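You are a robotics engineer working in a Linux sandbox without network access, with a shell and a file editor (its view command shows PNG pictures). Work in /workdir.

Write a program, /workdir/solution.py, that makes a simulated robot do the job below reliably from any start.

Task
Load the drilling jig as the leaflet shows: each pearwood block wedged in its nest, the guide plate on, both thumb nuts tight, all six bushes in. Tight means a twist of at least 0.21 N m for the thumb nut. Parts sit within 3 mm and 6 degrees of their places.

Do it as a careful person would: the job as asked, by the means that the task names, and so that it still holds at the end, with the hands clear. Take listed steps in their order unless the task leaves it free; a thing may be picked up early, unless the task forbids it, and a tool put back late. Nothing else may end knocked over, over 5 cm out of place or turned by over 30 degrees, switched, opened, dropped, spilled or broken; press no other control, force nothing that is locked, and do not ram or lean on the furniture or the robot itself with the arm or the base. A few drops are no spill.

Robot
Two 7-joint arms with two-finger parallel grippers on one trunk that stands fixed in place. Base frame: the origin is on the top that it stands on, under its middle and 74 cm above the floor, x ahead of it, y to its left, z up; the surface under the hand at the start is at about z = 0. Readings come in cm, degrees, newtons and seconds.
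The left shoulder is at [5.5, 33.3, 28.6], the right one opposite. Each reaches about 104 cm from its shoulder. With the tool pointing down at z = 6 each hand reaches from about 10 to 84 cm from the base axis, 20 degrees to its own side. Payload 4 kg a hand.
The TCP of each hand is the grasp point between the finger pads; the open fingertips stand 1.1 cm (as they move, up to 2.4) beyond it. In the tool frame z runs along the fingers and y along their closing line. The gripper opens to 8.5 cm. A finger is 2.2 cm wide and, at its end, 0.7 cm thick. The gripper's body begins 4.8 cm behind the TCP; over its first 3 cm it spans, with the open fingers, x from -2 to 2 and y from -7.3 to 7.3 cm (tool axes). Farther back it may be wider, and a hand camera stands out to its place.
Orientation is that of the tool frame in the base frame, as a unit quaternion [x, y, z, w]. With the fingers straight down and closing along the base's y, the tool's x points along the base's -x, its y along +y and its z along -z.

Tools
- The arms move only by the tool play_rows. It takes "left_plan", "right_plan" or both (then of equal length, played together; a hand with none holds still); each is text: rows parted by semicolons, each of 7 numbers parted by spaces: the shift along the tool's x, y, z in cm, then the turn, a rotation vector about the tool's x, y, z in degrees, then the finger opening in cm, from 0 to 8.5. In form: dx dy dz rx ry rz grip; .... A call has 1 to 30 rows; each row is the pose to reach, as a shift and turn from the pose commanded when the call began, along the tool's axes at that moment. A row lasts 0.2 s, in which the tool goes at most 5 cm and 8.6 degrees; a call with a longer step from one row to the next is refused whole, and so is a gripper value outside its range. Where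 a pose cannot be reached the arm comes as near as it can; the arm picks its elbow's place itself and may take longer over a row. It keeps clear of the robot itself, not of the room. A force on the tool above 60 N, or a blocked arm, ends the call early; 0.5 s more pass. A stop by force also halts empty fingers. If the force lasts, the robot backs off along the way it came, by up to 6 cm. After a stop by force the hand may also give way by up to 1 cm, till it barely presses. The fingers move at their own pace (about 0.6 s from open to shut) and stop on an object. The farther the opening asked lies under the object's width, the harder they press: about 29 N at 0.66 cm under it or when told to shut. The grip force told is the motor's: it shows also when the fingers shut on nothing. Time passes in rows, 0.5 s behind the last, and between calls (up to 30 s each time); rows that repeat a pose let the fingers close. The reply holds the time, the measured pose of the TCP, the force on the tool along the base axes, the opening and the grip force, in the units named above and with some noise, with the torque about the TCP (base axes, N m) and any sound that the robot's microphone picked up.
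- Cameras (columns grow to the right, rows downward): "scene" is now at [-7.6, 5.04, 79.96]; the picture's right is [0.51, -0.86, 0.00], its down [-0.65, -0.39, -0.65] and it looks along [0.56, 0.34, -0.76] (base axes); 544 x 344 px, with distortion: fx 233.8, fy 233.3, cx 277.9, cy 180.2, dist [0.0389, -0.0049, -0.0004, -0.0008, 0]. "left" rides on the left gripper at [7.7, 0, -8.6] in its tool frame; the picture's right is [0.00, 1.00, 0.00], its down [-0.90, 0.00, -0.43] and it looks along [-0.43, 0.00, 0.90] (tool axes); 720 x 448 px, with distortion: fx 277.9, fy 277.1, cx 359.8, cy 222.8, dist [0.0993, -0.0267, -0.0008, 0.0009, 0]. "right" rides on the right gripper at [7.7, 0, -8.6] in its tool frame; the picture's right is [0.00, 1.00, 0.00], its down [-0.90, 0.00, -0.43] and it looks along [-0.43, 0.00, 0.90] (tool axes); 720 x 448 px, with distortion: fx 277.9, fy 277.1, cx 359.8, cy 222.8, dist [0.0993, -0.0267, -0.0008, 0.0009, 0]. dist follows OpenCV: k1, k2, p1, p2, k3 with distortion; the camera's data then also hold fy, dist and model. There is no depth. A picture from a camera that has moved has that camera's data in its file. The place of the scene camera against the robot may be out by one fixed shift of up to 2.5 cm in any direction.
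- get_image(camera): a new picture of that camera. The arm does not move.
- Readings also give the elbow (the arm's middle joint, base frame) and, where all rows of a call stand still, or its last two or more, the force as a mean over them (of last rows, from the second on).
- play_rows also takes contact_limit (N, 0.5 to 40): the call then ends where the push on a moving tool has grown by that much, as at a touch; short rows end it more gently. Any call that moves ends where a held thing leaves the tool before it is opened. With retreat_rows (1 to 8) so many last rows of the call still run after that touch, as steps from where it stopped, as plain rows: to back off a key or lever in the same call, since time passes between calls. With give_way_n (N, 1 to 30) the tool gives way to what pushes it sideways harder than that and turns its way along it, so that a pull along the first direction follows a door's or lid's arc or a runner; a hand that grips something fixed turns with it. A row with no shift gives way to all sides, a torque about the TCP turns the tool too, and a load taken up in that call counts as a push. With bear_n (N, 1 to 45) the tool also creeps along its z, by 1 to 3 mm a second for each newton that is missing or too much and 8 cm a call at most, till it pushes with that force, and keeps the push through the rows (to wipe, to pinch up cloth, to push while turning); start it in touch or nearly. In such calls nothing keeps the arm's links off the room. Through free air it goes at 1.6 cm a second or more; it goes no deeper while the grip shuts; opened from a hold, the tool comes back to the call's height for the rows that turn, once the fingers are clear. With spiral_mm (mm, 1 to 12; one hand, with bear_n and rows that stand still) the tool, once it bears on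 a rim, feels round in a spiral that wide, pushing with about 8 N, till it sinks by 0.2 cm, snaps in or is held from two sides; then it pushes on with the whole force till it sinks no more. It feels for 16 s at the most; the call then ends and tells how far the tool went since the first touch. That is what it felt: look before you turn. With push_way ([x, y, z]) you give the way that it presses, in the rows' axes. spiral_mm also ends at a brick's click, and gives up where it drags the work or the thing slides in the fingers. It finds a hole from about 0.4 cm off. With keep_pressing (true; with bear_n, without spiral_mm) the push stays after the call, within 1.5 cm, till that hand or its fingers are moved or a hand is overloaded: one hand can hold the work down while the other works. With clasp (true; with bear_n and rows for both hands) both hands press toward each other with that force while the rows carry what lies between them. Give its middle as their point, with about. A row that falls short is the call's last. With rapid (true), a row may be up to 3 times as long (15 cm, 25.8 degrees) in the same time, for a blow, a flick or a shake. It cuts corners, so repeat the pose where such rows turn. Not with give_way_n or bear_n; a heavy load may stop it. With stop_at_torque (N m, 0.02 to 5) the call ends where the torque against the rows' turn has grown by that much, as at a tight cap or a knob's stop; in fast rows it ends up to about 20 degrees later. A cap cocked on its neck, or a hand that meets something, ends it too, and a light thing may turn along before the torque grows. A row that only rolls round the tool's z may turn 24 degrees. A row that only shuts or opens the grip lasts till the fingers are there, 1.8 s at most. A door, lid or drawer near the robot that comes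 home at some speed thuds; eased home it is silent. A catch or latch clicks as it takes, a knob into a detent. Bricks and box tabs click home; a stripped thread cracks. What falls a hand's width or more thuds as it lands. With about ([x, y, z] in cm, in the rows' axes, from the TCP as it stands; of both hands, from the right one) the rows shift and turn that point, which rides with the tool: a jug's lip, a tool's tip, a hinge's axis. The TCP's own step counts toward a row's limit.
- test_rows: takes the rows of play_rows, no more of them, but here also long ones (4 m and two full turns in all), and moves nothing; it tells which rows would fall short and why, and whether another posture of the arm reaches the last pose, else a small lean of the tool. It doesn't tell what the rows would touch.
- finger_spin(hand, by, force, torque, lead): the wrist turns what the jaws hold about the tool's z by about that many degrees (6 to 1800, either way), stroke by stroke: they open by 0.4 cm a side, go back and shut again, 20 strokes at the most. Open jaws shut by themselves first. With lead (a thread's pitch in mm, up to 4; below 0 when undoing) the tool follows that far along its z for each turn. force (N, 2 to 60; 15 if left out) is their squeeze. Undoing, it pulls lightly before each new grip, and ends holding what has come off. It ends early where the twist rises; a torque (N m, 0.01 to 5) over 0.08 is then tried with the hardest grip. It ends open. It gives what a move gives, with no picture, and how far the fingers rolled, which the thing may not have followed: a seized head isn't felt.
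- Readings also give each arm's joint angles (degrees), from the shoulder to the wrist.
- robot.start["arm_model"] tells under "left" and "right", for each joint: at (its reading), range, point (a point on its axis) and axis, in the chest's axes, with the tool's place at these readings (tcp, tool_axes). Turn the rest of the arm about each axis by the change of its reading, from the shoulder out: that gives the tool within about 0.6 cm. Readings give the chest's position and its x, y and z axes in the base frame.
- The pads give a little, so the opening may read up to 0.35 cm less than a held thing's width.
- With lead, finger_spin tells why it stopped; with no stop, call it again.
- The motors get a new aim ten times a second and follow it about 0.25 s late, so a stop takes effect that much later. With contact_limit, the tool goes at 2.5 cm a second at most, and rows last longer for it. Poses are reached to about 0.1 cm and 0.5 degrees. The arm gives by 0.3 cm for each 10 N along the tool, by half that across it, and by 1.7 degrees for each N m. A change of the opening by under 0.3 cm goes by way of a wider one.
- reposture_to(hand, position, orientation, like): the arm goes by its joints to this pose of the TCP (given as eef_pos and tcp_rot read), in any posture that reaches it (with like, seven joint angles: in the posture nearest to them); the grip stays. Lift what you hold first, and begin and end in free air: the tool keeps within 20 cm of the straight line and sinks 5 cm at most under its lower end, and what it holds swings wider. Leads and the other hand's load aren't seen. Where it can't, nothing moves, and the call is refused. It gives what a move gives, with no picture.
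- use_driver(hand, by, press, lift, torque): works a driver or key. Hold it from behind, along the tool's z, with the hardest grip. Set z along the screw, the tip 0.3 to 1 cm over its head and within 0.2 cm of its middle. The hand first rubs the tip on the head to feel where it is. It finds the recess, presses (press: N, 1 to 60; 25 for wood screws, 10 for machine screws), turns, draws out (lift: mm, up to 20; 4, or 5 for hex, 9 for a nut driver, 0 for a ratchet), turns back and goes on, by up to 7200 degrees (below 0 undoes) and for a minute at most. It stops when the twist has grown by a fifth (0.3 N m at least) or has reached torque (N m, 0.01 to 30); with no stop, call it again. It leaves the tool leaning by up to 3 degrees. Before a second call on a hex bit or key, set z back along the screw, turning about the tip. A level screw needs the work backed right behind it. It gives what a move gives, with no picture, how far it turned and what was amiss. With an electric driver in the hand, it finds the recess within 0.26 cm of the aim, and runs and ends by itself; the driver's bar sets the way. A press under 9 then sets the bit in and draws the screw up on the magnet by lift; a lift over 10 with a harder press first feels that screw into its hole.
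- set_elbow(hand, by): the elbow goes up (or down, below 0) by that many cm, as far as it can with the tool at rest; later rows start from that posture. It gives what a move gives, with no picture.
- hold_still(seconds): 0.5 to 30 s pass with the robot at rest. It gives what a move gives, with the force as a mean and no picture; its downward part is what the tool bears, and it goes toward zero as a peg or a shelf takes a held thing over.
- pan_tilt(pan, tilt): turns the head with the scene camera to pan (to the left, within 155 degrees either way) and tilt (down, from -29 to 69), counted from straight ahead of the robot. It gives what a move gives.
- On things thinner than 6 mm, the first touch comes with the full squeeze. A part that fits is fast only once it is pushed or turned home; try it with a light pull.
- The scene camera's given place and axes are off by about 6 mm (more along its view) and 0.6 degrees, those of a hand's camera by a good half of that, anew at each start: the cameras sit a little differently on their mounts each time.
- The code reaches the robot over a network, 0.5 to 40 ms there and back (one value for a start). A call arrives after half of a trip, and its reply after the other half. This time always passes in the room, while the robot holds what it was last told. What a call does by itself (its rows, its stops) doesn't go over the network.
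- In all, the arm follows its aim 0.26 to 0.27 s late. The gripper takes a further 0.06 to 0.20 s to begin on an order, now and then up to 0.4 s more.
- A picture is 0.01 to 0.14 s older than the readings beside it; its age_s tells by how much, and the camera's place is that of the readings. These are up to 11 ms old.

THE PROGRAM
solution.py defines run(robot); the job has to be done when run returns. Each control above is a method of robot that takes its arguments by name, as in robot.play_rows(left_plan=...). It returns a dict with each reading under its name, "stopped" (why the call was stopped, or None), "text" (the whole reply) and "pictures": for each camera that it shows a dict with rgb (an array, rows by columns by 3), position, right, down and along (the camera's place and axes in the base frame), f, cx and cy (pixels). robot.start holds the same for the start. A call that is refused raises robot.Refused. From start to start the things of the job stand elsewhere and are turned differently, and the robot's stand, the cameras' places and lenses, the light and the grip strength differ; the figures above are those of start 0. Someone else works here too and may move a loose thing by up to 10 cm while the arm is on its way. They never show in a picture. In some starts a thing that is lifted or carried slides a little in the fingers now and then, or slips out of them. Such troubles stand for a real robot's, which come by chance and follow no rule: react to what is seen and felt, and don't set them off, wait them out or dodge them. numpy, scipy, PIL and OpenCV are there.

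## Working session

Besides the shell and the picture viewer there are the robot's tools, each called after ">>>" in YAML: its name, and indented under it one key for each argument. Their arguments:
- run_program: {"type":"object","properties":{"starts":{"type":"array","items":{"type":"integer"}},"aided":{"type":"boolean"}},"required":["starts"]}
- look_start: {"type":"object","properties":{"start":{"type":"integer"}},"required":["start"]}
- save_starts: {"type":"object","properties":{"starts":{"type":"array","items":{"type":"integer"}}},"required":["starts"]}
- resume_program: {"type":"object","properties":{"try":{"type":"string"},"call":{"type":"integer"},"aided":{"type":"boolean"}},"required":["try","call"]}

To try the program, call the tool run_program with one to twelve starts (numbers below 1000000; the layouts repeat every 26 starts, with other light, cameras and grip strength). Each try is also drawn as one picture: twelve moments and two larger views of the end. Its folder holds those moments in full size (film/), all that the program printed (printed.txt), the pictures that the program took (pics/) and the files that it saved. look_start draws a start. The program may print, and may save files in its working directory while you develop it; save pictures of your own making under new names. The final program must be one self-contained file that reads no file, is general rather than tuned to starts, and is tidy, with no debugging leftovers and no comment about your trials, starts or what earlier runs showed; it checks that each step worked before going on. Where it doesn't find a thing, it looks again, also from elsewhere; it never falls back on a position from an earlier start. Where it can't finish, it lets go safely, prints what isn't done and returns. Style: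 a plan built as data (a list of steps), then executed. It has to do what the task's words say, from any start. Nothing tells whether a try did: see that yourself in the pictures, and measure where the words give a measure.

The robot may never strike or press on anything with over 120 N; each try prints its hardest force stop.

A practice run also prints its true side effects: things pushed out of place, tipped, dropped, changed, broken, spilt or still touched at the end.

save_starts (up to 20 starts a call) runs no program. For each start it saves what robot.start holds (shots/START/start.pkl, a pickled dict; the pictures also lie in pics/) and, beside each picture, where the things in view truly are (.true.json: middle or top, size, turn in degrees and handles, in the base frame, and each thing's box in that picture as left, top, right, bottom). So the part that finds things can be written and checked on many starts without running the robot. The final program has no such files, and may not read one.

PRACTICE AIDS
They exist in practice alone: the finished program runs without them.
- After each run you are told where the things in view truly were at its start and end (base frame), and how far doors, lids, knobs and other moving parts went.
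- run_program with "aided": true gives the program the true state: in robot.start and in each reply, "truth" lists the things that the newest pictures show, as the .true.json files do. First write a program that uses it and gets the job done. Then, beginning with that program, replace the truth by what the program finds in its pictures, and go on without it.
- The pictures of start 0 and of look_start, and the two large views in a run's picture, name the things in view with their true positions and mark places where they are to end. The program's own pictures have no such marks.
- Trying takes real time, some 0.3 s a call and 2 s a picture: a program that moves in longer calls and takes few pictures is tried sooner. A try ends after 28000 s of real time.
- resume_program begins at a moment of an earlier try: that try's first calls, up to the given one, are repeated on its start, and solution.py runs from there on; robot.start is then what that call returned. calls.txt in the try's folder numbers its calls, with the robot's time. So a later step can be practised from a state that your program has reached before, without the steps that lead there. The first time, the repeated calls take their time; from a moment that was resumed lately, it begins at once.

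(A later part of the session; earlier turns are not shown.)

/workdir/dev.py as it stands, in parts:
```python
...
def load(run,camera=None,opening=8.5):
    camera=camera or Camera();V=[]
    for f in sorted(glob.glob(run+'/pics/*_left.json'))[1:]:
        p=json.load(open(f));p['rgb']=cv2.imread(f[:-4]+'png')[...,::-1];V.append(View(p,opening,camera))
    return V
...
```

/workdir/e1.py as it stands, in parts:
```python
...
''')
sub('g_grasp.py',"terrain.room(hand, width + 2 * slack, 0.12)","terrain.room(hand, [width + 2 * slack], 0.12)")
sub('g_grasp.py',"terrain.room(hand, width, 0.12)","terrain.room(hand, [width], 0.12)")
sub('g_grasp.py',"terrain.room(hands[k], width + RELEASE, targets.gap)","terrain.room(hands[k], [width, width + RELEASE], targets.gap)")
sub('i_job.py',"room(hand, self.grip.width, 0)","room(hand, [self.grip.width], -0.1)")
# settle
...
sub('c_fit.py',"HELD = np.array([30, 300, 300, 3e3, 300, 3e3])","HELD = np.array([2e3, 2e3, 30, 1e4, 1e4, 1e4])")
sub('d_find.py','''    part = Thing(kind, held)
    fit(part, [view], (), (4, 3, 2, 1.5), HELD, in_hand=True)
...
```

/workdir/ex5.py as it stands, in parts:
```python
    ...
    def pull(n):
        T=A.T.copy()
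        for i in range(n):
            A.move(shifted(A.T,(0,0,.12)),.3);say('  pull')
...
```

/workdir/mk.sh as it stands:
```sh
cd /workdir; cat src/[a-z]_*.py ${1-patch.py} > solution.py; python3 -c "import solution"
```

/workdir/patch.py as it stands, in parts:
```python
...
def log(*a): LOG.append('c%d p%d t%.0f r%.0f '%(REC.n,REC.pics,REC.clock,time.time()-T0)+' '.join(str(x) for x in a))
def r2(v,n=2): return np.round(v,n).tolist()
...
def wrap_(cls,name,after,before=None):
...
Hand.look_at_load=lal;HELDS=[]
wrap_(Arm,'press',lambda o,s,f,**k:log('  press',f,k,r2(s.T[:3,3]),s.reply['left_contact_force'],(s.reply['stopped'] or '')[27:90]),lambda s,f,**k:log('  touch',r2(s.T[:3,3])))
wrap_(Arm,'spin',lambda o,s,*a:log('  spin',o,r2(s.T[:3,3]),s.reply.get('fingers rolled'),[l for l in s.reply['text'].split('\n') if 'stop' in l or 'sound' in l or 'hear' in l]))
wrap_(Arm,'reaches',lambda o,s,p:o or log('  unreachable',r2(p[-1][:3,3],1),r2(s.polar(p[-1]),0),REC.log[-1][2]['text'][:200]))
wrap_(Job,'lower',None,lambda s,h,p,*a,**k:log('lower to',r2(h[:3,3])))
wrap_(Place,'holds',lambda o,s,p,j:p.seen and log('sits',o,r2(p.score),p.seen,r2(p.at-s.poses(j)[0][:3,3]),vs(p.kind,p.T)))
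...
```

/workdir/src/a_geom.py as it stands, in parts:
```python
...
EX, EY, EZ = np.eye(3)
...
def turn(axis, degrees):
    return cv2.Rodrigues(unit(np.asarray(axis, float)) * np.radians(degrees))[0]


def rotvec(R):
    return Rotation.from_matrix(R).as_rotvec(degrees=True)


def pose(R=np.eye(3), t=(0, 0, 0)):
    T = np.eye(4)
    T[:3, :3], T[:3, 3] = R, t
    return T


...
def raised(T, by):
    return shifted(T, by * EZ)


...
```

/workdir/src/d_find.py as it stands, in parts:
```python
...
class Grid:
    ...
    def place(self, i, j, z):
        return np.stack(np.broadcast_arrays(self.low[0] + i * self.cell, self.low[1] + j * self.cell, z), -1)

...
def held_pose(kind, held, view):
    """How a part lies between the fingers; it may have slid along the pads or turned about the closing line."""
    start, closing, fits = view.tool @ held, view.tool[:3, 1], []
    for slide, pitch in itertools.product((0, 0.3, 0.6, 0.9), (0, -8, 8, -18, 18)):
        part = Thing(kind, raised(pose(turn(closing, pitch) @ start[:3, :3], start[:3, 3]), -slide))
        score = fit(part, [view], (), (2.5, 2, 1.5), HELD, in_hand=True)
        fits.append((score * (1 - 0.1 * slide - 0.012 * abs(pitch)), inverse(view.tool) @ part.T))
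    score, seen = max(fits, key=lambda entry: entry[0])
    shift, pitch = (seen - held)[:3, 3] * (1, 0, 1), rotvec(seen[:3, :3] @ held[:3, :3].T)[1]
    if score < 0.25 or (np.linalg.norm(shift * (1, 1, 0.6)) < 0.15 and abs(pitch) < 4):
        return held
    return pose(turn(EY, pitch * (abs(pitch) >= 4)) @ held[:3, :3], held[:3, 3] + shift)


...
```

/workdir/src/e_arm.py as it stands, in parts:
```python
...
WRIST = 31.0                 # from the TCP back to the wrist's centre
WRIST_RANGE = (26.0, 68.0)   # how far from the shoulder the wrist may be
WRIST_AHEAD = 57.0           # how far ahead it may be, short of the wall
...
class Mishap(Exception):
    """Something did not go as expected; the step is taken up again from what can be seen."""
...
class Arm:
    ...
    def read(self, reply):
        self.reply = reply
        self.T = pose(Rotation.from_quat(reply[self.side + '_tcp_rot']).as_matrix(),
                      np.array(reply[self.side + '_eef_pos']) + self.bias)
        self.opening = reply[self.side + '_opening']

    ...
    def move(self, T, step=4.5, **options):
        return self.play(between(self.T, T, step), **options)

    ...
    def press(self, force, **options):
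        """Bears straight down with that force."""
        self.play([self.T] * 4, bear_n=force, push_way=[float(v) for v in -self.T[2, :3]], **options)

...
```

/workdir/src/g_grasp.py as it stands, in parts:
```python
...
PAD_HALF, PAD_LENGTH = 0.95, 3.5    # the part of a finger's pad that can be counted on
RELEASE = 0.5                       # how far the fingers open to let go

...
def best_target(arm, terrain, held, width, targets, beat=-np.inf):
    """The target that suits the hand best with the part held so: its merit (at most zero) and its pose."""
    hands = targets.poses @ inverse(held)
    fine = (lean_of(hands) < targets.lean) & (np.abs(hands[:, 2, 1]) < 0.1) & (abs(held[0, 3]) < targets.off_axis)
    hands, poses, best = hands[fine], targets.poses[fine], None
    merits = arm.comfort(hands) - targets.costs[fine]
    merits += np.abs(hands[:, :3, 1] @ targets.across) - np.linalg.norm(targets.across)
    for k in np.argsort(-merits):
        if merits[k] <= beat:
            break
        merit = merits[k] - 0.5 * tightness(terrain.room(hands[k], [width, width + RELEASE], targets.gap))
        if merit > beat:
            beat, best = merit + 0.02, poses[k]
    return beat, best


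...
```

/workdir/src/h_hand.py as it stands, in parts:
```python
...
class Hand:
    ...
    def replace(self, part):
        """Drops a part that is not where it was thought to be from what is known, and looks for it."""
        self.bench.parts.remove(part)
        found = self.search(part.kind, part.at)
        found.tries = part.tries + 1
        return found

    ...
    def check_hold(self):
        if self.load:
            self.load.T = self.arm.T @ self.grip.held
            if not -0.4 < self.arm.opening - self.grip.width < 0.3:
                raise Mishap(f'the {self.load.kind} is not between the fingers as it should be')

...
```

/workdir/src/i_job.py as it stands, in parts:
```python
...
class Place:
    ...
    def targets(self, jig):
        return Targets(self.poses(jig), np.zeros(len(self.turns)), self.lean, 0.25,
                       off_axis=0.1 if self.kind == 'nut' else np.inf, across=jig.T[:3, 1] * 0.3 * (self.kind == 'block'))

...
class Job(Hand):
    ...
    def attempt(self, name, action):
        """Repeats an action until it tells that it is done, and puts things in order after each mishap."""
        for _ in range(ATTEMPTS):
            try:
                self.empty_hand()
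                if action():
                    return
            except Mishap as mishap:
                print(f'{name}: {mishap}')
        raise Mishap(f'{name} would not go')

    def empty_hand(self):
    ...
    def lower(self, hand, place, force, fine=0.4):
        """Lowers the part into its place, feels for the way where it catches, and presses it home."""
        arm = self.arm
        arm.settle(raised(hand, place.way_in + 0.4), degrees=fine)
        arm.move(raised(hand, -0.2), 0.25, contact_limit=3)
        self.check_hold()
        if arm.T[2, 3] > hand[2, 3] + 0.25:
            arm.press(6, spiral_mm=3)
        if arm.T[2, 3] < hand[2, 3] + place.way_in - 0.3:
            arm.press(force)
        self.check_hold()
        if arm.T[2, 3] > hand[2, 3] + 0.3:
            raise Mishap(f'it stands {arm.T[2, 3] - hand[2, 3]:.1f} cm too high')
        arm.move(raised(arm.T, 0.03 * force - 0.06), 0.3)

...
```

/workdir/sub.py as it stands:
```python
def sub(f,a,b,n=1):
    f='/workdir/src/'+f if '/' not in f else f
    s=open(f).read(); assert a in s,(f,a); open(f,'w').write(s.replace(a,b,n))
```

```bash
cd /workdir; cat > e2.py <<'E'
from sub import sub
sub('d_find.py','''    shift, pitch = (seen - held)[:3, 3] * (1, 0, 1), rotvec(seen[:3, :3] @ held[:3, :3].T)[1]
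    if score < 0.25 or (np.linalg.norm(shift * (1, 1, 0.6)) < 0.15 and abs(pitch) < 4):
        return held
    return pose(turn(EY, pitch * (abs(pitch) >= 4)) @ held[:3, :3], held[:3, 3] + shift)
''','''    shift, pitch = (seen - held)[:3, 3] * (1, 0, 1), rotvec(seen[:3, :3] @ held[:3, :3].T)[1]
    if score < 0.25 or (np.linalg.norm(shift) < 0.12 and abs(pitch) < 3):
        return held
    return pose(turn(EY, pitch * (abs(pitch) >= 3)) @ held[:3, :3], held[:3, 3] + shift)
''')
sub('i_job.py','''        arm.move(raised(hand, -0.2), 0.25, contact_limit=3)
        self.check_hold()
        if arm.T[2, 3] > hand[2, 3] + 0.25:
            arm.press(6, spiral_mm=3)
        if arm.T[2, 3] < hand[2, 3] + place.way_in - 0.3:
            arm.press(force)
        self.check_hold()
        if arm.T[2, 3] > hand[2, 3] + 0.3:
            raise Mishap(f'it stands {arm.T[2, 3] - hand[2, 3]:.1f} cm too high')
''','''        arm.move(raised(hand, -0.3), 0.25, contact_limit=3)
        self.check_hold()
        if arm.T[2, 3] > hand[2, 3] + 0.35:
            arm.press(6, spiral_mm=3)
        if arm.T[2, 3] > hand[2, 3] + 0.7:
            raise Mishap(f'it stands {arm.T[2, 3] - hand[2, 3]:.1f} cm too high')
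        arm.press(force)
        self.check_hold()
''')
sub('i_job.py','''        self.empty_hand()
        self.arm.move(raised(self.arm.T, max(25 - self.arm.T[2, 3], 0)))
''','''        self.empty_hand()
        self.arm.move(raised(self.arm.T, max(25 - self.arm.T[2, 3], 0)))
''')
s=open('patch.py').read()
s=s.replace("wrap_(Job,'lower',None,","""def pull(o,s,h,p,f,**k):
    if PULL and p.kind!='block' and p.kind!='plate':
        a=s.arm;z=a.T[2,3];out=[]
        for i in range(4):
            a.move(raised(a.T,.12));out.append((r2(a.T[2,3]-z),a.reply['left_contact_force'][2]))
            if out[-1][1]<-4:break
        log('  pull',out);a.press(f);a.move(raised(a.T,.03*f-.06),.3)
PULL=True
wrap_(Job,'lower',pull,""")
s=s.replace("""(s.reply['stopped'] or '')[27:90])""","""(s.reply['stopped'] or '')[27:90],[l for l in s.reply['text'].split('\\n') if 'hear' in l])""")
open('patch.py','w').write(s)
E
python3 e2.py; sh mk.sh; python3 t9.py 8 0 1 | cut -c1-170
```

```text
== 8
Traceback (most recent call last):
  File "/workdir/t9.py", line 19, in <module>
    if i or lr<.2 or lean_of(a)>1 or s=='0' or time.time()-t0>3: print(pl.name,part.at.round(1),'t%.0f'%angle(part.T[:3,2],EZ),'opt',i,lr,'lean %.0f>%.0f'%(lean_of(a),lean_of(b)),'w %.1f %.1f'%(g.width,g.opening),g.held[:3,3].round(2),'face %.0f'%bearing(b[:2,0]),'room',T.room(b,g.width+.5,.25),g.target[:3,3].round(1),'%.1fs'%(time.time()-t0))
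                                                                                                                                                                                                                                                                               ~~~~~~^^^^^^^^^^^^^^^^^^
  File "<string>", line 1015, in room
TypeError: 'numpy.float64' object is not iterable
```

```bash
cd /workdir; sed -i 's/T.room(b,g.width+.5,.25)/T.room(b,[g.width,g.width+.5],.25)/' t9.py; python3 t9.py 8 0 1 2 | cut -c1-170
```

```text
== 8
block 2 [36.4 95.6  1.3] t0 opt 0 0.2 lean 10>10 w 4.5 5.7 [ 0.   -0.    2.53] face 0 room 0.1 [33.  49.3  4.4] 1.6s
wedge 1 [44.7 57.9  2. ] t0 opt 0 0.2 lean 0>0 w 2.4 3.6 [0.6  0.   3.22] face 0 room 0.0 [30.2 54.6  3.2] 6.0s
wedge 4 [39.9 86.8  2. ] t0 opt 1 0.2 lean 0>0 w 2.4 3.6 [ 0.   -0.    2.32] face 60 room 2.0 [29.  69.5  2. ] 4.8s
guide plate [22.  46.   1.7] t0 opt 0 0.2 lean 20>20 w 3.8 5.0 [ 0.3  -0.    1.41] face 90 room 0.3 [33.7 46.1  6.5] 0.1s
small bush 1 [18.2 21.6  1.1] t0 opt 1 0.2 lean 20>20 w 1.6 2.8 [0.3  0.   2.18] face -30 room 2.0 [46.  20.   1.1] 0.2s
small bush 2 [22.9 27.1  1.1] t0 opt 1 0.2 lean 30>30 w 1.6 2.8 [0.9 0.  2.1] face -60 room 2.0 [46.  20.   1.1] 0.3s
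small bush 4 [31.8 32.5  2. ] NONE 1.5s
== 0
block 1 [27.5 86.3  2.3] t90 opt 0 0.2 lean 0>0 w 2.6 3.8 [-0.    0.    3.61] face 0 room 1.0 [33.2 64.5  3.4] 0.2s
block 2 [39.  98.8  1.3] t0 opt 0 0.2 lean 20>20 w 4.5 5.7 [-0.9   0.    2.39] face 0 room 0.1 [33.2 59.2  4.4] 1.5s
block 3 [42.3 68.5  1.3] t0 opt 0 0.2 lean 0>0 w 4.5 5.7 [0.   0.   2.32] face 0 room 0.3 [33.2 52.8  4.4] 0.1s
block 4 [20.4 76.3  2.3] t90 opt 0 0.2 lean 0>0 w 4.5 5.7 [ 0.   -0.    3.09] face 90 room 1.0 [33.2 47.5  3.4] 1.5s
wedge 1 [36.7 75.   2. ] t0 opt 0 0.2 lean 0>0 w 2.4 3.6 [0.6  0.   3.22] face 0 room 0.0 [30.4 64.5  3.2] 6.2s
wedge 2 [37.9 83.9  2. ] t0 opt 0 0.2 lean 0>0 w 1.0 2.2 [-0.   -0.    3.42] face 90 room 2.0 [30.4 59.2  5.1] 0.4s
wedge 3 [26.  66.1  1. ] t81 opt 1 0.2 lean 41>40 w 2.4 3.1 [-0.9  0.   1.7] face 90 room -1.0 [13.5 74.   2. ] 0.5s
wedge 4 [26.  71.9  0.5] t90 opt 1 0.2 lean 30>60 w 2.4 3.6 [0.9  0.   2.19] face 30 room -1.0 [13.5 74.5  2. ] 0.2s
guide plate [22.2 56.   1.7] t0 opt 0 0.2 lean 0>0 w 3.8 5.0 [0.   0.   1.74] face 90 room 0.5 [33.9 56.   6.5] 0.1s
thumb nut 1 [26.3 29.1  2.6] t0 opt 1 0.2 lean 10>10 w 2.8 4.0 [0.   0.   1.97] face -0 room -1.0 [47.  25.   0.8] 0.3s
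thumb nut 2 [26.1 34.2  2.6] t0 opt 1 0.2 lean 10>10 w 2.8 4.0 [0.   0.   1.97] face -0 room -1.0 [46.  33.   0.8] 0.2s
small bush 1 [47.  50.3  1.1] t0 opt 0 0.2 lean 0>0 w 1.6 2.8 [-0.   -0.    2.69] face 45 room 2.0 [33.9 60.5  7.1] 3.0s
small bush 2 [36.5 24.9  1.1] t0 opt 0 0.2 lean 0>0 w 1.6 2.8 [-0.6   0.    2.69] face -60 room 0.5 [33.9 58.   7.1] 2.7s
small bush 3 [16.4 35.4  1.1] t0 opt 1 0.2 lean 30>30 w 1.6 2.8 [ 0.3  -0.    2.25] face 75 room 1.0 [46.  33.   1.1] 0.3s
small bush 4 [25.  51.3  1.1] t180 opt 2 0.2 lean 50>40 w 1.6 2.8 [-0.3   0.    1.97] face 75 room -1.0 [15.5 73.5  1.4] 2.4s
large bush 1 [41.8 49.4  1.1] t0 opt 0 0.2 lean 0>0 w 3.0 4.2 [-0.    0.    2.61] face 45 room 0.5 [33.9 64.5  7.1] 2.4s
large bush 2 [46.5 54.9  1.1] t0 opt 0 0.2 lean 0>0 w 3.0 4.2 [0.   0.   2.61] face 45 room 0.5 [33.9 47.5  7.1] 2.1s
== 1
wedge 1 [48.4 80.6  2. ] t0 opt 0 0.2 lean 0>0 w 2.4 3.6 [0.6  0.   3.22] face 0 room 0.0 [30.4 54.6  3.2] 5.7s
wedge 4 [26.  63.2  1.2] t90 opt 1 0.2 lean 40>50 w 1.0 1.7 [0.9  0.   1.92] face -0 room -1.0 [26.5 69.5  2. ] 1.0s
guide plate [22.2 46.1  1.7] t0 opt 0 0.2 lean 20>20 w 3.8 5.0 [0.3  0.   1.41] face 90 room 0.2 [33.9 46.1  6.6] 0.2s
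small bush 2 [14.5 22.1  1.1] t0 opt 1 0.2 lean 30>30 w 1.6 2.8 [0.3  0.   2.25] face -75 room 2.0 [46.  20.   1.1] 0.3s
small bush 3 [27.9 40.5  1.9] t0 opt 0 0.2 lean 10>10 w 1.6 2.8 [ 0.9  -0.    2.68] face 15 room 0.5 [33.9 44.1  7.2] 0.3s
small bush 4 [24.7 28.7  0.8] t90 opt 2 0.2 lean 30>30 w 1.6 2.8 [0.9  0.   1.81] face -60 room -1.0 [46.5 23.5  0.8] 0.2s
large bush 1 [16.1 42.7  1.1] t0 opt 1 0.2 lean 20>20 w 3.0 4.2 [-0.6  0.   2.1] face 75 room 2.0 [26.5 69.5  1.1] 0.3s
large bush 2 [ 9.9 43.3  1.1] t0 opt 1 0.2 lean 30>30 w 3.0 4.2 [ 0.3  -0.    2.17] face 75 room 2.0 [21.  72.   1.1] 0.3s
== 2
block 2 [28.7 98.9  1.3] t0 opt 0 0.2 lean 10>10 w 4.5 5.7 [ 0.   -0.    2.53] face 0 room 0.1 [33.  49.1  4.4] 1.6s
wedge 1 [32.8 78.2  2. ] t0 opt 0 0.2 lean 0>0 w 2.4 3.6 [0.9  0.   3.22] face 0 room 0.1 [30.2 54.4  3.2] 7.5s
wedge 4 [17.4 67.7  2. ] t0 opt 0 0.2 lean 10>10 w 2.4 3.6 [ 1.2  -0.    3.42] face 0 room 0.1 [30.2 37.4  3.2] 7.8s
guide plate [22.  45.9  1.7] t0 opt 0 0.2 lean 20>20 w 3.8 5.0 [0.3  0.   1.41] face 90 room 0.3 [33.7 45.9  6.6] 0.2s
small bush 1 [20.9 27.2  1.1] t0 opt 1 0.2 lean 30>30 w 1.6 2.8 [ 0.9 -0.   2.1] face -60 room 2.0 [46.  20.5  1.1] 0.4s
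small bush 4 [11.4 44.3  1.2] t3 opt 1 0.2 lean 23>20 w 1.6 2.8 [-0.6   0.    2.18] face 60 room 2.0 [24.  70.5  1.1] 0.3s
large bush 1 [29.6 30.   1.9] t0 opt 0 0.2 lean 10>10 w 3.0 4.2 [0.9 0.  2.6] face 60 room 0.5 [33.7 54.4  7.2] 1.0s
```

```bash
cd /workdir; python3 - <<'E'
from sub import sub
sub('g_grasp.py',"RELEASE = 0.5  ","RELEASE = 0.4  ")
sub('g_grasp.py',"[width, width + RELEASE], targets.gap)","[width, width + RELEASE / 2], targets.gap)")
E
sed -i 's/g.width+.5\]/g.width+.2]/; s/or time.time()-t0>3/or pl.name in ("wedge 1","wedge 4")/' t9.py; python3 t9.py 8 1 2 11 12 13 15 19 24| grep -E "==|wedge|NONE" | cut -c1-170
```

```text
== 8
wedge 1 [44.7 57.9  2. ] t0 opt 0 0.2 lean 0>0 w 2.4 3.6 [0.9  0.   3.22] face 0 room 0.3 [30.2 54.6  3.2] 5.9s
wedge 4 [39.9 86.8  2. ] t0 opt 1 0.2 lean 0>0 w 2.4 3.6 [ 0.   -0.    2.32] face 60 room 2.0 [29.  69.5  2. ] 7.8s
small bush 4 [31.8 32.5  2. ] NONE 2.3s
== 1
wedge 1 [48.4 80.6  2. ] t0 opt 0 0.2 lean 0>0 w 2.4 3.6 [ 0.9  -0.    3.22] face 0 room 0.2 [30.4 54.6  3.2] 5.9s
wedge 4 [26.  63.2  1.2] t90 opt 1 0.2 lean 40>50 w 1.0 1.7 [0.9  0.   1.92] face -0 room -1.0 [26.5 69.5  2. ] 1.1s
== 2
wedge 1 [32.8 78.2  2. ] t0 opt 0 0.2 lean 0>0 w 2.4 3.6 [0.9  0.   3.22] face 0 room 0.2 [30.2 54.4  3.2] 8.1s
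wedge 4 [17.4 67.7  2. ] t0 opt 0 0.2 lean 10>10 w 2.4 3.6 [ 1.2  -0.    3.42] face 0 room 0.1 [30.2 37.4  3.2] 7.9s
== 11
wedge 1 [18.7 90.9  2. ] t0 opt 0 0.2 lean 0>0 w 2.4 3.6 [0.9  0.   3.22] face -0 room 0.2 [30.4 64.3  3.2] 8.0s
wedge 2 [43.2 93.3  2. ] t0 opt 0 0.2 lean 10>10 w 2.4 3.6 [-0.3  -0.    3.27] face -0 room 0.5 [30.3 59.   5.1] 0.9s
wedge 4 [25.9 57.5  0.8] t84 opt 2 0.2 lean 8>0 w 2.4 3.6 [ 0.   -0.    2.03] face 90 room -1.0 [13.5 74.5  0.5] 0.3s
== 12
wedge 1 [36.  90.4  2. ] t0 opt 0 0.2 lean 0>0 w 2.4 3.6 [0.9  0.   3.22] face -0 room 0.2 [30.3 54.5  3.2] 5.4s
wedge 4 [32.3 83.6  2. ] t0 opt 0 0.2 lean 10>10 w 2.4 3.6 [ 1.2  -0.    3.27] face -0 room 0.1 [30.3 37.5  3.2] 7.2s
== 13
wedge 1 [14.4 58.5  2. ] t0 opt 0 0.2 lean 0>0 w 2.4 3.6 [0.9  0.   3.22] face -0 room 0.2 [30.2 54.5  3.2] 5.8s
wedge 4 [ 9.4 81.1  2. ] t0 opt 0 0.2 lean 10>10 w 2.4 3.6 [1.2  0.   3.42] face -0 room 0.1 [30.2 37.5  3.2] 9.4s
== 15
wedge 1 [11.2 83.5  2. ] t0 opt 0 0.2 lean 0>0 w 2.4 3.6 [0.9  0.   3.22] face 0 room 0.2 [30.3 59.6  3.2] 5.4s
wedge 4 [30.1 67.2  3.1] t0 opt 0 0.2 lean 0>0 w 2.4 3.6 [0.9  0.   3.22] face 0 room 0.3 [30.3 42.6  3.2] 3.7s
small bush 4 [25.  18.6  1.1] NONE 0.7s
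large bush 2 [31.2 38.6  2.3] NONE 1.2s
== 19
wedge 1 [36.2 72.6  2. ] t0 opt 0 0.2 lean 0>0 w 2.4 3.6 [0.9  0.   3.22] face 0 room 0.2 [30.3 54.5  3.2] 6.5s
wedge 4 [31.3 66.2  0.5] t90 opt 1 0.2 lean 40>50 w 2.4 3.6 [0.3  0.   2.57] face 0 room 2.0 [29.  69.5  2. ] 0.1s
small bush 3 [32.  33.7  1.9] NONE 1.4s
== 24
wedge 1 [ 5.7 80.8  2. ] t0 opt 0 0.2 lean 0>0 w 2.4 3.6 [0.9  0.   3.22] face 0 room 0.2 [30.4 54.4  3.2] 5.7s
wedge 3 [ 6.7 47.7  2. ] t0 opt 0 0.2 lean 30>30 w 1.0 2.2 [0.9  0.   3.56] face 90 room 2.0 [30.4 42.7  5.1] 0.9s
wedge 4 [34.7 69.2  2. ] t0 opt 0 0.2 lean 10>10 w 2.4 3.6 [1.2  0.   3.27] face 0 room 0.1 [30.4 37.4  3.2] 5.9s
```

```bash
cd /workdir; python3 - <<'E'
from dev import *
L,H,S=pickle.load(open('runs/011_start8/rec.pkl','rb'))
m=S['arm_model']['left']
for k in m: print(k,np.round(m[k],1).tolist())
sh=np.array([*m['point'][0][:2],S['chest position'][2]])
rows=[]
for n,kw,r in L:
    if 'left_eef_pos' in r:
        R=Rotation.from_quat(r['left_tcp_rot']).as_matrix();w=np.array(r['left_eef_pos'])-31*R[:,2]-sh
        rows.append((np.linalg.norm(w),*r['left_joint angles']))
rows=np.array(sorted(rows));print(rows[[0,5,20,60,150,300]].round(1))
E
```

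```text
at [27.4, 23.1, 67.2, 96.9, -22.0, 74.8, -136.0]
range [[-175.0, 175.0], [-126.0, 126.0], [-175.0, 175.0], [2.0, 145.0], [-175.0, 175.0], [-117.0, 117.0], [-175.0, 175.0]]
point [[6.0, 33.0, -12.8], [6.2, 33.5, 0.0], [13.9, 30.2, 19.4], [21.6, 26.0, 38.5], [36.4, 39.5, 32.8], [43.8, 46.6, 30.0], [43.8, 46.6, 13.3]]
axis [[0.0, 0.0, -1.0], [0.5, 0.9, 0.0], [0.3, -0.2, 0.9], [-0.6, 0.7, 0.4], [0.7, 0.7, -0.3], [-0.7, 0.7, -0.0], [0.0, 0.0, -1.0]]Traceback (most recent call last):
  File "<stdin>", line 4, in <module>
    return _wrapfunc(a, 'round', decimals=decimals, out=out)
    return _wrapit(obj, method, *args, **kwds)
    result = getattr(arr, method)(*args, **kwds)
numpy._core._exceptions._UFuncOutputCastingError: Cannot cast ufunc 'multiply' output from dtype('float64') to dtype('bool') with casting rule 'same_kind'
```

```bash
cd /workdir; python3 - <<'E'
from dev import *
L,H,S=pickle.load(open('runs/011_start8/rec.pkl','rb'))
m=S['arm_model']['left']
sh=np.array([*m['point'][0][:2],S['chest position'][2]])
rows=[]
for n,kw,r in L:
    if 'left_eef_pos' in r:
        R=Rotation.from_quat(r['left_tcp_rot']).as_matrix();w=np.array(r['left_eef_pos'])-31*R[:,2]-sh
        rows.append((np.linalg.norm(w),*r['left_joint angles']))
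rows=np.array(sorted(rows));print(rows[[0,5,20,60,150,300]].round(1))
E
```

```text
[[ 25.8  -5.1  26.6  -2.6 142.2  -7.2  10.9  40.1]
 [ 26.   -4.2  26.7  -1.8 141.9  -7.   11.6  39.6]
 [ 26.5 -23.6  18.5   0.2 140.9 -18.6  12.4  41.9]
 [ 29.1   0.5  10.4  12.3 136.8  -3.3  33.2  14.4]
 [ 32.7 -23.6  26.4  10.1 130.  -11.3  24.4  43. ]
 [ 42.4 -56.6  36.    4.9 111.4  -5.2  33.2   5.1]]
```

```bash
cd /workdir; sed -i 's/WRIST_RANGE = (26.0, 68.0)/WRIST_RANGE = (25.0, 68.0)/' src/e_arm.py; python3 t9.py 8 2 | grep -E "==|wedge|NONE" | cut -c1-170; sh mk.sh
```

```text
== 8
wedge 1 [44.7 57.9  2. ] t0 opt 0 0.2 lean 0>0 w 2.4 3.6 [0.9  0.   3.22] face 0 room 0.3 [30.2 54.6  3.2] 6.6s
wedge 4 [39.9 86.8  2. ] t0 opt 0 0.2 lean 0>0 w 2.4 3.6 [ 0.9  -0.    3.22] face 0 room 0.2 [30.2 37.6  3.2] 4.7s
small bush 4 [31.8 32.5  2. ] NONE 2.1s
== 2
wedge 1 [32.8 78.2  2. ] t0 opt 0 0.2 lean 0>0 w 2.4 3.6 [0.9  0.   3.22] face 0 room 0.2 [30.2 54.4  3.2] 7.4s
wedge 4 [17.4 67.7  2. ] t0 opt 0 0.2 lean 0>0 w 2.4 3.6 [ 0.9  -0.    3.22] face 0 room 0.2 [30.2 37.4  3.2] 5.0s
```

>>> run_program:
  starts: [8,0,1,2]
  aided: true

```text
start 8: the program ran to its end; ended at 1234 s after 657 calls; force stops 0; side effects: none; picture: runs/012_start8/film.png
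truly, at the start (base frame, cm): pearwood block middle [11.4, 63.7, 2.3], turned -21.0 degrees; locking wedge middle [40.0, 86.8, 2.0], turned 1.0 degrees; pearwood block middle [7.1, 70.6, 1.3], turned 50.0 degrees; locking wedge middle [29.0, 68.5, 2.0], turned 77.0 degrees; pearwood block middle [36.5, 95.5, 1.3], turned -89.0 degrees; locking wedge middle [20.8, 74.6, 2.0], turned -108.0 degrees; pearwood block middle [24.2, 68.1, 2.3], turned -60.0 degrees; locking wedge middle [44.8, 57.9, 2.0], turned -82.0 degrees; guide plate middle [22.1, 46.0, 1.7], turned -90.0 degrees; small drill bush middle [23.0, 27.0, 1.1], turned 148.0 degrees; small drill bush middle [31.9, 32.4, 1.9], turned -164.0 degrees; small drill bush middle [18.3, 21.5, 1.1], turned -30.0 degrees; small drill bush middle [44.0, 50.2, 1.1], turned 106.0 degrees; large drill bush middle [43.2, 35.1, 1.1], turned 56.0 degrees; large drill bush middle [44.4, 28.5, 1.1], turned 132.0 degrees; thumb nut middle [31.4, 23.6, 2.1], turned -104.0 degrees
truly, at the end (base frame, cm): pearwood block middle [33.1, 54.5, 3.5], turned 64.0 degrees; locking wedge middle [30.3, 42.7, 5.1], turned 90.0 degrees; pearwood block middle [33.0, 42.8, 4.4], turned 0.0 degrees; locking wedge middle [30.3, 54.4, 3.2], turned 90.0 degrees; pearwood block middle [33.1, 49.2, 4.4], turned 180.0 degrees; locking wedge middle [30.3, 49.2, 5.1], turned -90.0 degrees; pearwood block middle [33.0, 37.5, 3.5], turned 24.0 degrees; locking wedge middle [30.3, 37.4, 3.2], turned -90.0 degrees; guide plate middle [33.8, 45.9, 6.5], turned -90.0 degrees; small drill bush middle [23.0, 27.0, 1.1], turned 148.0 degrees; small drill bush middle [46.0, 19.9, 1.1], turned -164.0 degrees; small drill bush middle [18.3, 21.5, 1.1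], turned -30.0 degrees; small drill bush middle [44.0, 50.2, 1.1], turned 106.0 degrees; large drill bush middle [43.2, 35.1, 1.1], turned 56.0 degrees; large drill bush middle [44.4, 28.5, 1.1], turned 132.0 degrees; thumb nut middle [33.8, 60.0, 7.7], turned -70.0 degrees
block 4: the block is not between the fingers as it should be
thumb nut 2: a place cannot be looked at
thumb nut 2: the arm fell short
thumb nut 2: the arm fell short
thumb nut 2: the arm fell short
thumb nut 2: the arm fell short
thumb nut 2: the arm fell short
thumb nut 2: the arm fell short
thumb nut 2: the arm fell short
thumb nut 2: the arm fell short
thumb nut 2: the arm fell short
Stopped: thumb nut 2 would not go. Not done: thumb nut 2, small bush 1, small bush 2, small bush 3, small bush 4, large bush 1, large bush 2
calls 657 pics 113 clock 1234 real 1513

start 0: the program ran to its end; ended at 1127 s after 740 calls; force stops 0; side effects: none; picture: runs/012_start0/film.png
truly, at the start (base frame, cm): pearwood block middle [27.4, 86.3, 2.3], turned -5.0 degrees; locking wedge middle [25.9, 71.6, 1.2], turned 90.0 degrees; pearwood block middle [42.1, 68.5, 1.3], turned 177.0 degrees; locking wedge middle [25.9, 66.1, 1.3], turned -90.0 degrees; pearwood block middle [38.9, 98.8, 1.3], turned 15.0 degrees; locking wedge middle [36.6, 75.0, 2.0], turned -156.0 degrees; pearwood block middle [20.3, 76.2, 2.3], turned -80.0 degrees; locking wedge middle [37.7, 83.8, 2.0], turned -32.0 degrees; guide plate middle [22.1, 56.0, 1.7], turned -90.0 degrees; small drill bush middle [16.3, 35.4, 1.1], turned 14.0 degrees; small drill bush middle [46.9, 50.2, 1.1], turned 132.0 degrees; small drill bush middle [24.9, 51.2, 1.1], turned -13.0 degrees; small drill bush middle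 [36.4, 24.8, 1.1], turned 59.0 degrees; large drill bush middle [41.7, 49.4, 1.1], turned 103.0 degrees; large drill bush middle [46.4, 54.8, 1.1], turned 164.0 degrees; thumb nut middle [26.0, 34.2, 2.6], turned -89.0 degrees
truly, at the end (base frame, cm): pearwood block middle [33.1, 64.5, 3.5], turned 39.0 degrees; locking wedge middle [30.3, 52.8, 5.1], turned -90.0 degrees; pearwood block middle [33.1, 52.8, 4.4], turned 90.0 degrees; locking wedge middle [30.2, 47.6, 3.2], turned -90.0 degrees; pearwood block middle [33.1, 59.2, 4.4], turned -90.0 degrees; pearwood block middle [33.0, 47.5, 3.5], turned -61.0 degrees; locking wedge middle [30.3, 59.3, 5.1], turned 90.0 degrees; guide plate middle [33.8, 56.0, 6.5], turned -90.0 degrees; small drill bush middle [16.3, 35.4, 1.1], turned 14.0 degrees; small drill bush middle [46.9, 50.2, 1.1], turned 132.0 degrees; small drill bush middle [24.9, 51.2, 1.1], turned -13.0 degrees; small drill bush middle [36.4, 24.8, 1.1], turned 59.0 degrees; large drill bush middle [41.7, 49.4, 1.1], turned 103.0 degrees; large drill bush middle [46.4, 54.8, 1.1], turned 164.0 degrees; thumb nut middle [45.9, 34.0, 0.8], turned -89.0 degrees; holly pipe bowl middle [33.5, 19.5, 1.8], turned -10.0 degrees
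wedge 3: it stands 2.4 cm too high
thumb nut 1: a place cannot be looked at
thumb nut 1: there is no room for the fingers round the small bush
thumb nut 1: a place cannot be looked at
thumb nut 1: a place cannot be looked at
thumb nut 1: a place cannot be looked at
thumb nut 1: a place cannot be looked at
thumb nut 1: a place cannot be looked at
thumb nut 1: a place cannot be looked at
Stopped: thumb nut 1 would not go. Not done: thumb nut 1, thumb nut 2, small bush 1, small bush 2, small bush 3, small bush 4, large bush 1, large bush 2
calls 740 pics 118 clock 1127 real 1483

start 1: the program ran to its end; ended at 1129 s after 604 calls; force stops 0; side effects: none; picture: runs/012_start1/film.png
truly, at the start (base frame, cm): pearwood block middle [21.6, 74.1, 2.3], turned -9.0 degrees; locking wedge middle [46.2, 61.7, 2.0], turned -36.0 degrees; pearwood block middle [48.2, 72.0, 1.3], turned 9.0 degrees; locking wedge middle [48.3, 80.5, 2.0], turned -52.0 degrees; pearwood block middle [14.6, 78.8, 1.3], turned 152.0 degrees; locking wedge middle [25.9, 63.1, 1.2], turned 34.0 degrees; pearwood block middle [38.9, 66.7, 2.3], turned -66.0 degrees; locking wedge middle [26.7, 76.0, 2.0], turned 82.0 degrees; guide plate middle [22.1, 46.0, 1.7], turned -90.0 degrees; small drill bush middle [41.3, 33.7, 1.1], turned 138.0 degrees; small drill bush middle [27.8, 40.5, 1.9], turned 136.0 degrees; small drill bush middle [24.5, 28.5, 0.8], turned -180.0 degrees; small drill bush middle [14.5, 22.0, 1.1], turned -165.0 degrees; large drill bush middle [16.0, 42.5, 1.1], turned -161.0 degrees; large drill bush middle [9.8, 43.2, 1.1], turned 99.0 degrees; thumb nut middle [36.7, 23.5, 3.0], turned -90.0 degrees
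truly, at the end (base frame, cm): pearwood block middle [33.0, 54.5, 3.5], turned 3.0 degrees; locking wedge middle [30.3, 49.3, 5.1], turned 90.0 degrees; pearwood block middle [33.1, 49.2, 4.4], turned 0.0 degrees; locking wedge middle [30.3, 42.8, 5.1], turned -90.0 degrees; pearwood block middle [33.0, 42.8, 4.4], turned 90.0 degrees; locking wedge middle [30.3, 37.4, 3.2], turned 90.0 degrees; pearwood block middle [33.0, 37.5, 3.5], turned 46.0 degrees; locking wedge middle [30.3, 54.6, 3.2], turned 90.0 degrees; guide plate middle [33.7, 46.0, 6.5], turned -90.0 degrees; small drill bush middle [41.3, 33.7, 1.1], turned 138.0 degrees; small drill bush middle [27.8, 40.5, 1.9], turned 136.0 degrees; small drill bush middle [24.5, 28.5, 0.8], turned -180.0 degrees; small drill bush middle [14.5, 22.0, 1.1], turned -165.0 degrees; large drill bush middle [9.8, 43.2, 1.1], turned 99.0 degrees; thumb nut middle [33.8, 32.0, 7.7], turned -88.0 degrees; thumb nut middle [33.8, 60.0, 7.7], turned -45.0 degrees
thumb nut 2: a place cannot be looked at
thumb nut 2: the arm fell short
thumb nut 2: the arm fell short
thumb nut 2: the arm fell short
thumb nut 2: the arm fell short
thumb nut 2: the arm fell short
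thumb nut 2: the arm fell short
thumb nut 2: the arm fell short
thumb nut 2: the arm fell short
thumb nut 2: the arm fell short
Stopped: thumb nut 2 would not go. Not done: thumb nut 2, small bush 1, small bush 2, small bush 3, small bush 4, large bush 1, large bush 2
calls 604 pics 103 clock 1129 real 1447

start 2: the program ran to its end; ended at 973 s after 629 calls; force stops 0; side effects: none; picture: runs/012_start2/film.png
truly, at the start (base frame, cm): pearwood block middle [9.5, 68.5, 2.3], turned -29.0 degrees; locking wedge middle [21.3, 69.2, 2.0], turned -142.0 degrees; pearwood block middle [9.2, 78.3, 1.3], turned -19.0 degrees; locking wedge middle [30.9, 66.6, 2.0], turned 148.0 degrees; pearwood block middle [28.8, 99.0, 1.3], turned 42.0 degrees; locking wedge middle [17.5, 67.8, 2.0], turned -108.0 degrees; pearwood block middle [38.2, 66.9, 2.3], turned -69.0 degrees; locking wedge middle [32.9, 78.2, 2.0], turned -158.0 degrees; guide plate middle [22.1, 46.0, 1.7], turned -90.0 degrees; small drill bush middle [13.2, 57.6, 1.1], turned 76.0 degrees; small drill bush middle [21.0, 27.2, 1.1], turned 167.0 degrees; small drill bush middle [11.4, 44.4, 1.1], turned -93.0 degrees; small drill bush middle [41.7, 27.8, 1.1], turned -1.0 degrees; large drill bush middle [40.1, 58.7, 1.1], turned -75.0 degrees; large drill bush middle [29.7, 30.1, 1.9], turned -52.0 degrees; thumb nut middle [36.7, 23.5, 3.0], turned -90.0 degrees
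truly, at the end (base frame, cm): pearwood block middle [33.0, 37.4, 3.5], turned -106.0 degrees; locking wedge middle [25.0, 72.6, 2.0], turned -120.0 degrees; pearwood block middle [33.0, 42.8, 4.4], turned -90.0 degrees; locking wedge middle [32.1, 69.6, 2.0], turned -120.0 degrees; pearwood block middle [32.0, 49.2, 4.4], turned -1.0 degrees; locking wedge middle [17.1, 73.6, 2.0], turned -120.0 degrees; pearwood block middle [33.1, 54.5, 3.5], turned 52.0 degrees; locking wedge middle [30.3, 54.4, 3.2], turned 90.0 degrees; guide plate middle [22.1, 46.0, 1.7], turned -90.0 degrees; small drill bush middle [21.0, 27.2, 1.1], turned 167.0 degrees; small drill bush middle [41.7, 27.8, 1.1], turned -1.0 degrees; large drill bush middle [40.1, 58.7, 1.1], turned -75.0 degrees; large drill bush middle [29.7, 30.1, 1.9], turned -52.0 degrees; thumb nut middle [36.7, 23.5, 3.0], turned -90.0 degrees; thumb nut middle [36.7, 18.5, 3.0], turned -90.0 degrees; leaflet middle [54.9, 52.0, 13.3], turned -94.0 degrees
wedge 2: it stands 2.6 cm too high
wedge 2: it stands 2.6 cm too high
wedge 2: it stands 2.6 cm too high
wedge 2: it stands 2.6 cm too high
wedge 2: it stands 2.6 cm too high
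wedge 2: it stands 2.6 cm too high
wedge 2: it stands 2.6 cm too high
wedge 2: it stands 2.8 cm too high
wedge 2: it stands 2.6 cm too high
wedge 2: it stands 2.6 cm too high
Stopped: wedge 2 would not go. Not done: wedge 2, wedge 3, wedge 4, guide plate, thumb nut 1, thumb nut 2, small bush 1, small bush 2, small bush 3, small bush 4, large bush 1, large bush 2
calls 629 pics 121 clock 973 real 1278
```

```bash
cd /workdir; grep -n -E "pull" runs/012_start*/log.txt | cut -c1-200 | head -8; sed -n '/== guide plate/,$p' runs/012_start1/log.txt | cut -c1-250 | head -60
```

```text
runs/012_start0/log.txt:72:c271 p59 t395 r528   pull [(0.01, 6.2), (0.01, 3.1), (0.02, 1.6), (0.04, -0.2)]
runs/012_start0/log.txt:86:c323 p65 t459 r610   pull [(0.0, 4.6), (0.0, 2.7), (-0.01, 0.0), (0.06, -0.5)]
runs/012_start0/log.txt:109:c404 p77 t572 r752   pull [(0.0, 3.2), (0.01, 1.5), (0.13, -0.6), (0.24, -0.1)]
runs/012_start0/log.txt:131:c513 p94 t736 r964   pull [(0.01, 1.7), (0.03, -1.2), (0.13, -1.5), (0.25, -0.6)]
runs/012_start1/log.txt:68:c275 p59 t360 r472   pull [(0.0, 3.3), (0.01, 1.0), (0.1, -0.3), (0.23, -0.5)]
runs/012_start1/log.txt:80:c321 p65 t411 r537   pull [(0.0, 2.5), (0.01, 1.1), (0.13, 0.7), (0.23, 0.0)]
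runs/012_start1/log.txt:92:c364 p71 t458 r597   pull [(0.01, 0.5), (0.14, 0.2), (0.29, -1.5), (0.39, -0.8)]
runs/012_start1/log.txt:110:c438 p81 t564 r731   pull [(0.01, 0.7), (0.11, 0.6), (0.23, -0.4), (0.31, -0.6)]
c453 p83 t580 r749 == guide plate
c469 p87 t599 r773 inspect plate 4 [22.24, 46.04, 1.75] 0.75 err [0.14, 0.04, 0.05] tilt 0/0
c471 p87 t599 r774 grip plate lean 10>10 w 3.8 5.0 held [0.3, -0.0, 1.82] to [33.9, 46.1, 6.5]
c479 p88 t610 r786 picked 3.79
c483 p89 t614 r793 load [0.0, 0.0, 0.0] [0.0, 0.0, 0.0] err [0.15, 0.06, 0.0] tilt 0/0
c483 p89 t614 r793 lower to [33.89, 46.05, 8.43]
c487 p89 t619 r802   touch [33.87, 46.01, 8.43]
c488 p89 t621 r804   press 10 {} [33.87, 46.01, 8.42] [-2.2, -0.4, 8.8]  []
c504 p93 t639 r823 sits True 0.75 1168 [-0.04, -0.03, -0.0] err [0.15, 0.03, 0.05] tilt 2/0
c504 p93 t639 r823 == thumb nut 1
c511 p95 t649 r833 inspect nut 2 [36.82, 18.54, 3.0] 0.51 err [0.12, 0.04, -0.0] tilt 0/0
c513 p95 t649 r834 grip nut lean 0>0 w 2.8 4.0 held [0.0, 0.0, 1.98] to [33.9, 60.1, 7.8]
c521 p96 t658 r845 picked 2.61
c525 p97 t664 r856 load [0.0, 0.0, 0.0] [0.0, 0.0, 0.0] err [-0.03, -0.07, 0.01] tilt 0/0
c531 p97 t670 r863   touch [34.03, 60.09, 10.86]
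c532 p97 t676 r872   press 6 {'spiral_mm': 3} [33.84, 59.93, 10.52] [0.5, 0.2, 0.3] ): it sank and bears again, or is held from two sides; the comm []
c533 p97 t725 r938   spin False [33.88, 59.98, 10.06] 720.0 []
c535 p97 t784 r1006   spin False [33.89, 60.04, 9.49] 720.0 []
c537 p97 t843 r1098   spin False [33.89, 60.02, 9.53] 720.0 []
c542 p97 t858 r1121   spin True [33.9, 60.04, 9.79] 11.0 ['stopped: the twist at the wrist rose to the torque asked for']
c543 p97 t876 r1147   spin True [33.93, 60.05, 9.75] 1.0 ['stopped: the twist at the wrist rose to the torque asked for']
c550 p99 t885 r1157 sits True 0.73 180 [0.01, -0.02, -0.1] err [-2.8, 36.54, 4.7] tilt 0/0
c550 p99 t885 r1157 == thumb nut 2
c558 p101 t895 r1171 inspect nut 2 [36.83, 23.55, 3.0] 0.51 err [0.13, 0.05, -0.0] tilt 0/0
c560 p101 t895 r1173 grip nut lean 0>0 w 2.8 4.0 held [-0.0, 0.0, 1.98] to [33.9, 32.1, 7.8]
c566 p102 t904 r1182 picked 2.69
c570 p103 t907 r1189 load [0.0, 0.0, 0.0] [0.0, 0.0, 0.0] err [0.04, 0.03, 0.07] tilt 0/0
c575 p103 t912 r1196   touch [33.94, 32.05, 10.57]
c576 p103 t917 r1205   press 6 {'spiral_mm': 3} [33.94, 32.05, 10.56] [0.7, -0.2, 0.0] ): it sank and bears again, or is held from two sides; the comm []
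c577 p103 t967 r1262   spin False [33.92, 32.01, 10.34] 720.0 []
c583 p103 t1029 r1318   spin False [33.98, 32.01, 9.56] 720.0 []
c585 p103 t1090 r1399   spin False [33.93, 32.02, 9.55] 720.0 []
c589 p103 t1104 r1414   spin True [33.89, 32.04, 9.81] 11.0 ['stopped: the twist at the wrist rose to the torque asked for']
c590 p103 t1115 r1430   spin True [33.87, 32.05, 9.8] 1.0 ['stopped: the twist at the wrist rose to the torque asked for']
c592 p103 t1116 r1431   unreachable [33.9, 32.1, 14.8] [-2.0, 28.0, 15.0, 0.0, 0.0, 70.0] left hand would fall short: row 13, 14, 15 (row 13: joint 6, 7 at its end (1 is at the shoulder); short by 0.1 cm and 3.0 degrees; another posture of the arm re
c593 p103 t1116 r1432   unreachable [33.9, 32.1, 14.8] [-2.0, 28.0, 15.0, 0.0, 0.0, -70.0] left hand would fall short: row 9, 10, 11, 12, 13, 14, 15, 16, 17, 18, 19 (row 9: joint 6, 7 at its end (1 is at the shoulder); short by 0.1 cm and 7.0 degrees
c593 p103 t1116 r1432 search nut None
c595 p103 t1121 r1435   ! go the arm fell short
c595 p103 t1121 r1435   ! search the arm fell short
c595 p103 t1121 r1436 search nut None
c596 p103 t1122 r1437   ! go the arm fell short
c596 p103 t1122 r1437   ! search the arm fell short
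c596 p103 t1122 r1437 search nut None
c597 p103 t1122 r1438   ! go the arm fell short
c597 p103 t1122 r1438   ! search the arm fell short
c597 p103 t1122 r1438 search nut None
c598 p103 t1123 r1439   ! go the arm fell short
c598 p103 t1123 r1439   ! search the arm fell short
c598 p103 t1123 r1439 search nut None
c599 p103 t1124 r1441   ! go the arm fell short
c599 p103 t1124 r1441   ! search the arm fell short
c599 p103 t1124 r1441 search nut None
c600 p103 t1125 r1442   ! go the arm fell short
c600 p103 t1125 r1442   ! search the arm fell short
c600 p103 t1125 r1442 search nut None
c601 p103 t1126 r1443   ! go the arm fell short
c601 p103 t1126 r1443   ! search the arm fell short
c601 p103 t1126 r1443 search nut None
c602 p103 t1127 r1444   ! go the arm fell short
c602 p103 t1127 r1444   ! search the arm fell short
```

```bash
cd /workdir; sed -n '/== block 2/,/== block 3/p;/== wedge 1/,$p' runs/012_start2/log.txt | cut -c1-250 | head -42
```

```text
c113 p37 t174 r242 == block 2
c120 p39 t182 r252 inspect block 2 [28.7, 98.94, 1.3] 0.51 err [-0.1, -0.06, 0.0] tilt 0/0
c122 p39 t182 r253 grip block lean 10>10 w 4.5 5.7 held [0.0, 0.0, 2.53] to [33.0, 49.2, 4.4]
c130 p40 t192 r261 picked 4.54
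c134 p41 t199 r271 load [0.0, 0.0, 0.0] [0.0, 0.0, 0.0] err [-0.1, -0.05, -0.02] tilt 0/0
c134 p41 t199 r271 lower to [32.17, 49.16, 6.9]
c139 p41 t205 r278   touch [32.23, 49.16, 6.93]
c140 p41 t206 r280   press 5 {} [32.24, 49.16, 6.93] [-0.5, -0.2, 4.7]  []
c151 p43 t218 r294 sits True 0.37 154 [-0.08, -0.01, 0.09] err [0.25, -0.05, 0.09] tilt 0/0
c151 p43 t218 r294 == block 3
c221 p55 t314 r411 == wedge 1
c229 p57 t326 r424 inspect wedge 2 [32.82, 78.22, 2.0] 0.51 err [-0.08, 0.02, -0.0] tilt 0/0
c231 p57 t326 r433 grip wedge lean 0>0 w 2.4 3.6 held [0.9, 0.0, 3.22] to [30.3, 54.5, 3.2]
c239 p58 t342 r445 picked 2.4
c243 p59 t349 r455 load [0.0, 0.0, 0.0] [0.0, 0.0, 0.0] err [-0.11, -0.01, -0.03] tilt 0/1
c243 p59 t349 r455 lower to [29.36, 54.46, 6.38]
c246 p59 t356 r464   touch [29.34, 54.44, 6.4]
c247 p59 t357 r466   press 22 {} [29.38, 54.47, 6.37] [-3.1, -1.8, 21.4]  []
c252 p59 t361 r472   pull [(0.01, 2.0), (0.08, -0.1), (0.2, 0.4), (0.3, 0.5)]
c252 p59 t361 r472   touch [29.34, 54.42, 6.68]
c253 p59 t362 r474   press 22 {} [29.4, 54.45, 6.34] [-4.7, -1.7, 21.2]  []
c267 p61 t378 r491 sits True 0.59 118 [-0.05, 0.01, 0.05] err [-0.1, 0.07, 0.05] tilt 3/0
c267 p61 t378 r491 == wedge 2
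c275 p63 t388 r503 inspect wedge 2 [21.17, 69.21, 2.0] 0.49 err [-0.13, 0.01, 0.0] tilt 0/0
c277 p63 t388 r504 grip wedge lean 0>0 w 1.0 2.2 held [0.0, -0.0, 3.42] to [30.3, 49.2, 5.1]
c288 p64 t399 r518 picked 1.02
c292 p65 t404 r527 load [0.0, 0.0, 0.0] [0.0, 0.0, 0.0] err [-0.06, -0.02, -0.06] tilt 0/2
c292 p65 t404 r527 lower to [30.25, 49.21, 8.43]
c296 p65 t408 r531   touch [30.35, 49.18, 11.02]
c297 p65 t426 r554   press 6 {'spiral_mm': 3} [30.33, 49.55, 10.99] [-1.0, -0.8, 7.4]  []
c297 p65 t426 r554   ! lower it stands 2.6 cm too high
c297 p65 t426 r554 put aside
c299 p66 t427 r558 load [0.0, 0.0, 0.0] [0.0, 0.0, 0.0] err [-0.1, -0.04, -0.04] tilt 0/1
c303 p67 t434 r567 load [0.0, 0.0, 0.0] [0.0, 0.0, 0.0] err [-0.09, -0.02, -0.05] tilt 0/1
c315 p69 t449 r585 inspect wedge 2 [24.95, 72.54, 2.0] 0.5 err [-0.05, 0.04, -0.0] tilt 0/0
c317 p69 t449 r586 grip wedge lean 0>0 w 1.0 2.2 held [-0.0, -0.0, 3.42] to [30.3, 49.2, 5.1]
c330 p70 t463 r601 picked 0.98
c334 p71 t468 r610 load [0.0, 0.0, 0.0] [0.0, 0.0, 0.0] err [-0.06, 0.04, -0.05] tilt 0/0
c334 p71 t468 r610 lower to [30.25, 49.13, 8.51]
c338 p71 t472 r615   touch [30.27, 49.1, 11.08]
c339 p71 t489 r639   press 6 {'spiral_mm': 3} [30.29, 49.48, 11.09] [0.0, 1.0, 6.2]  []
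c339 p71 t489 r639   ! lower it stands 2.6 cm too high
```

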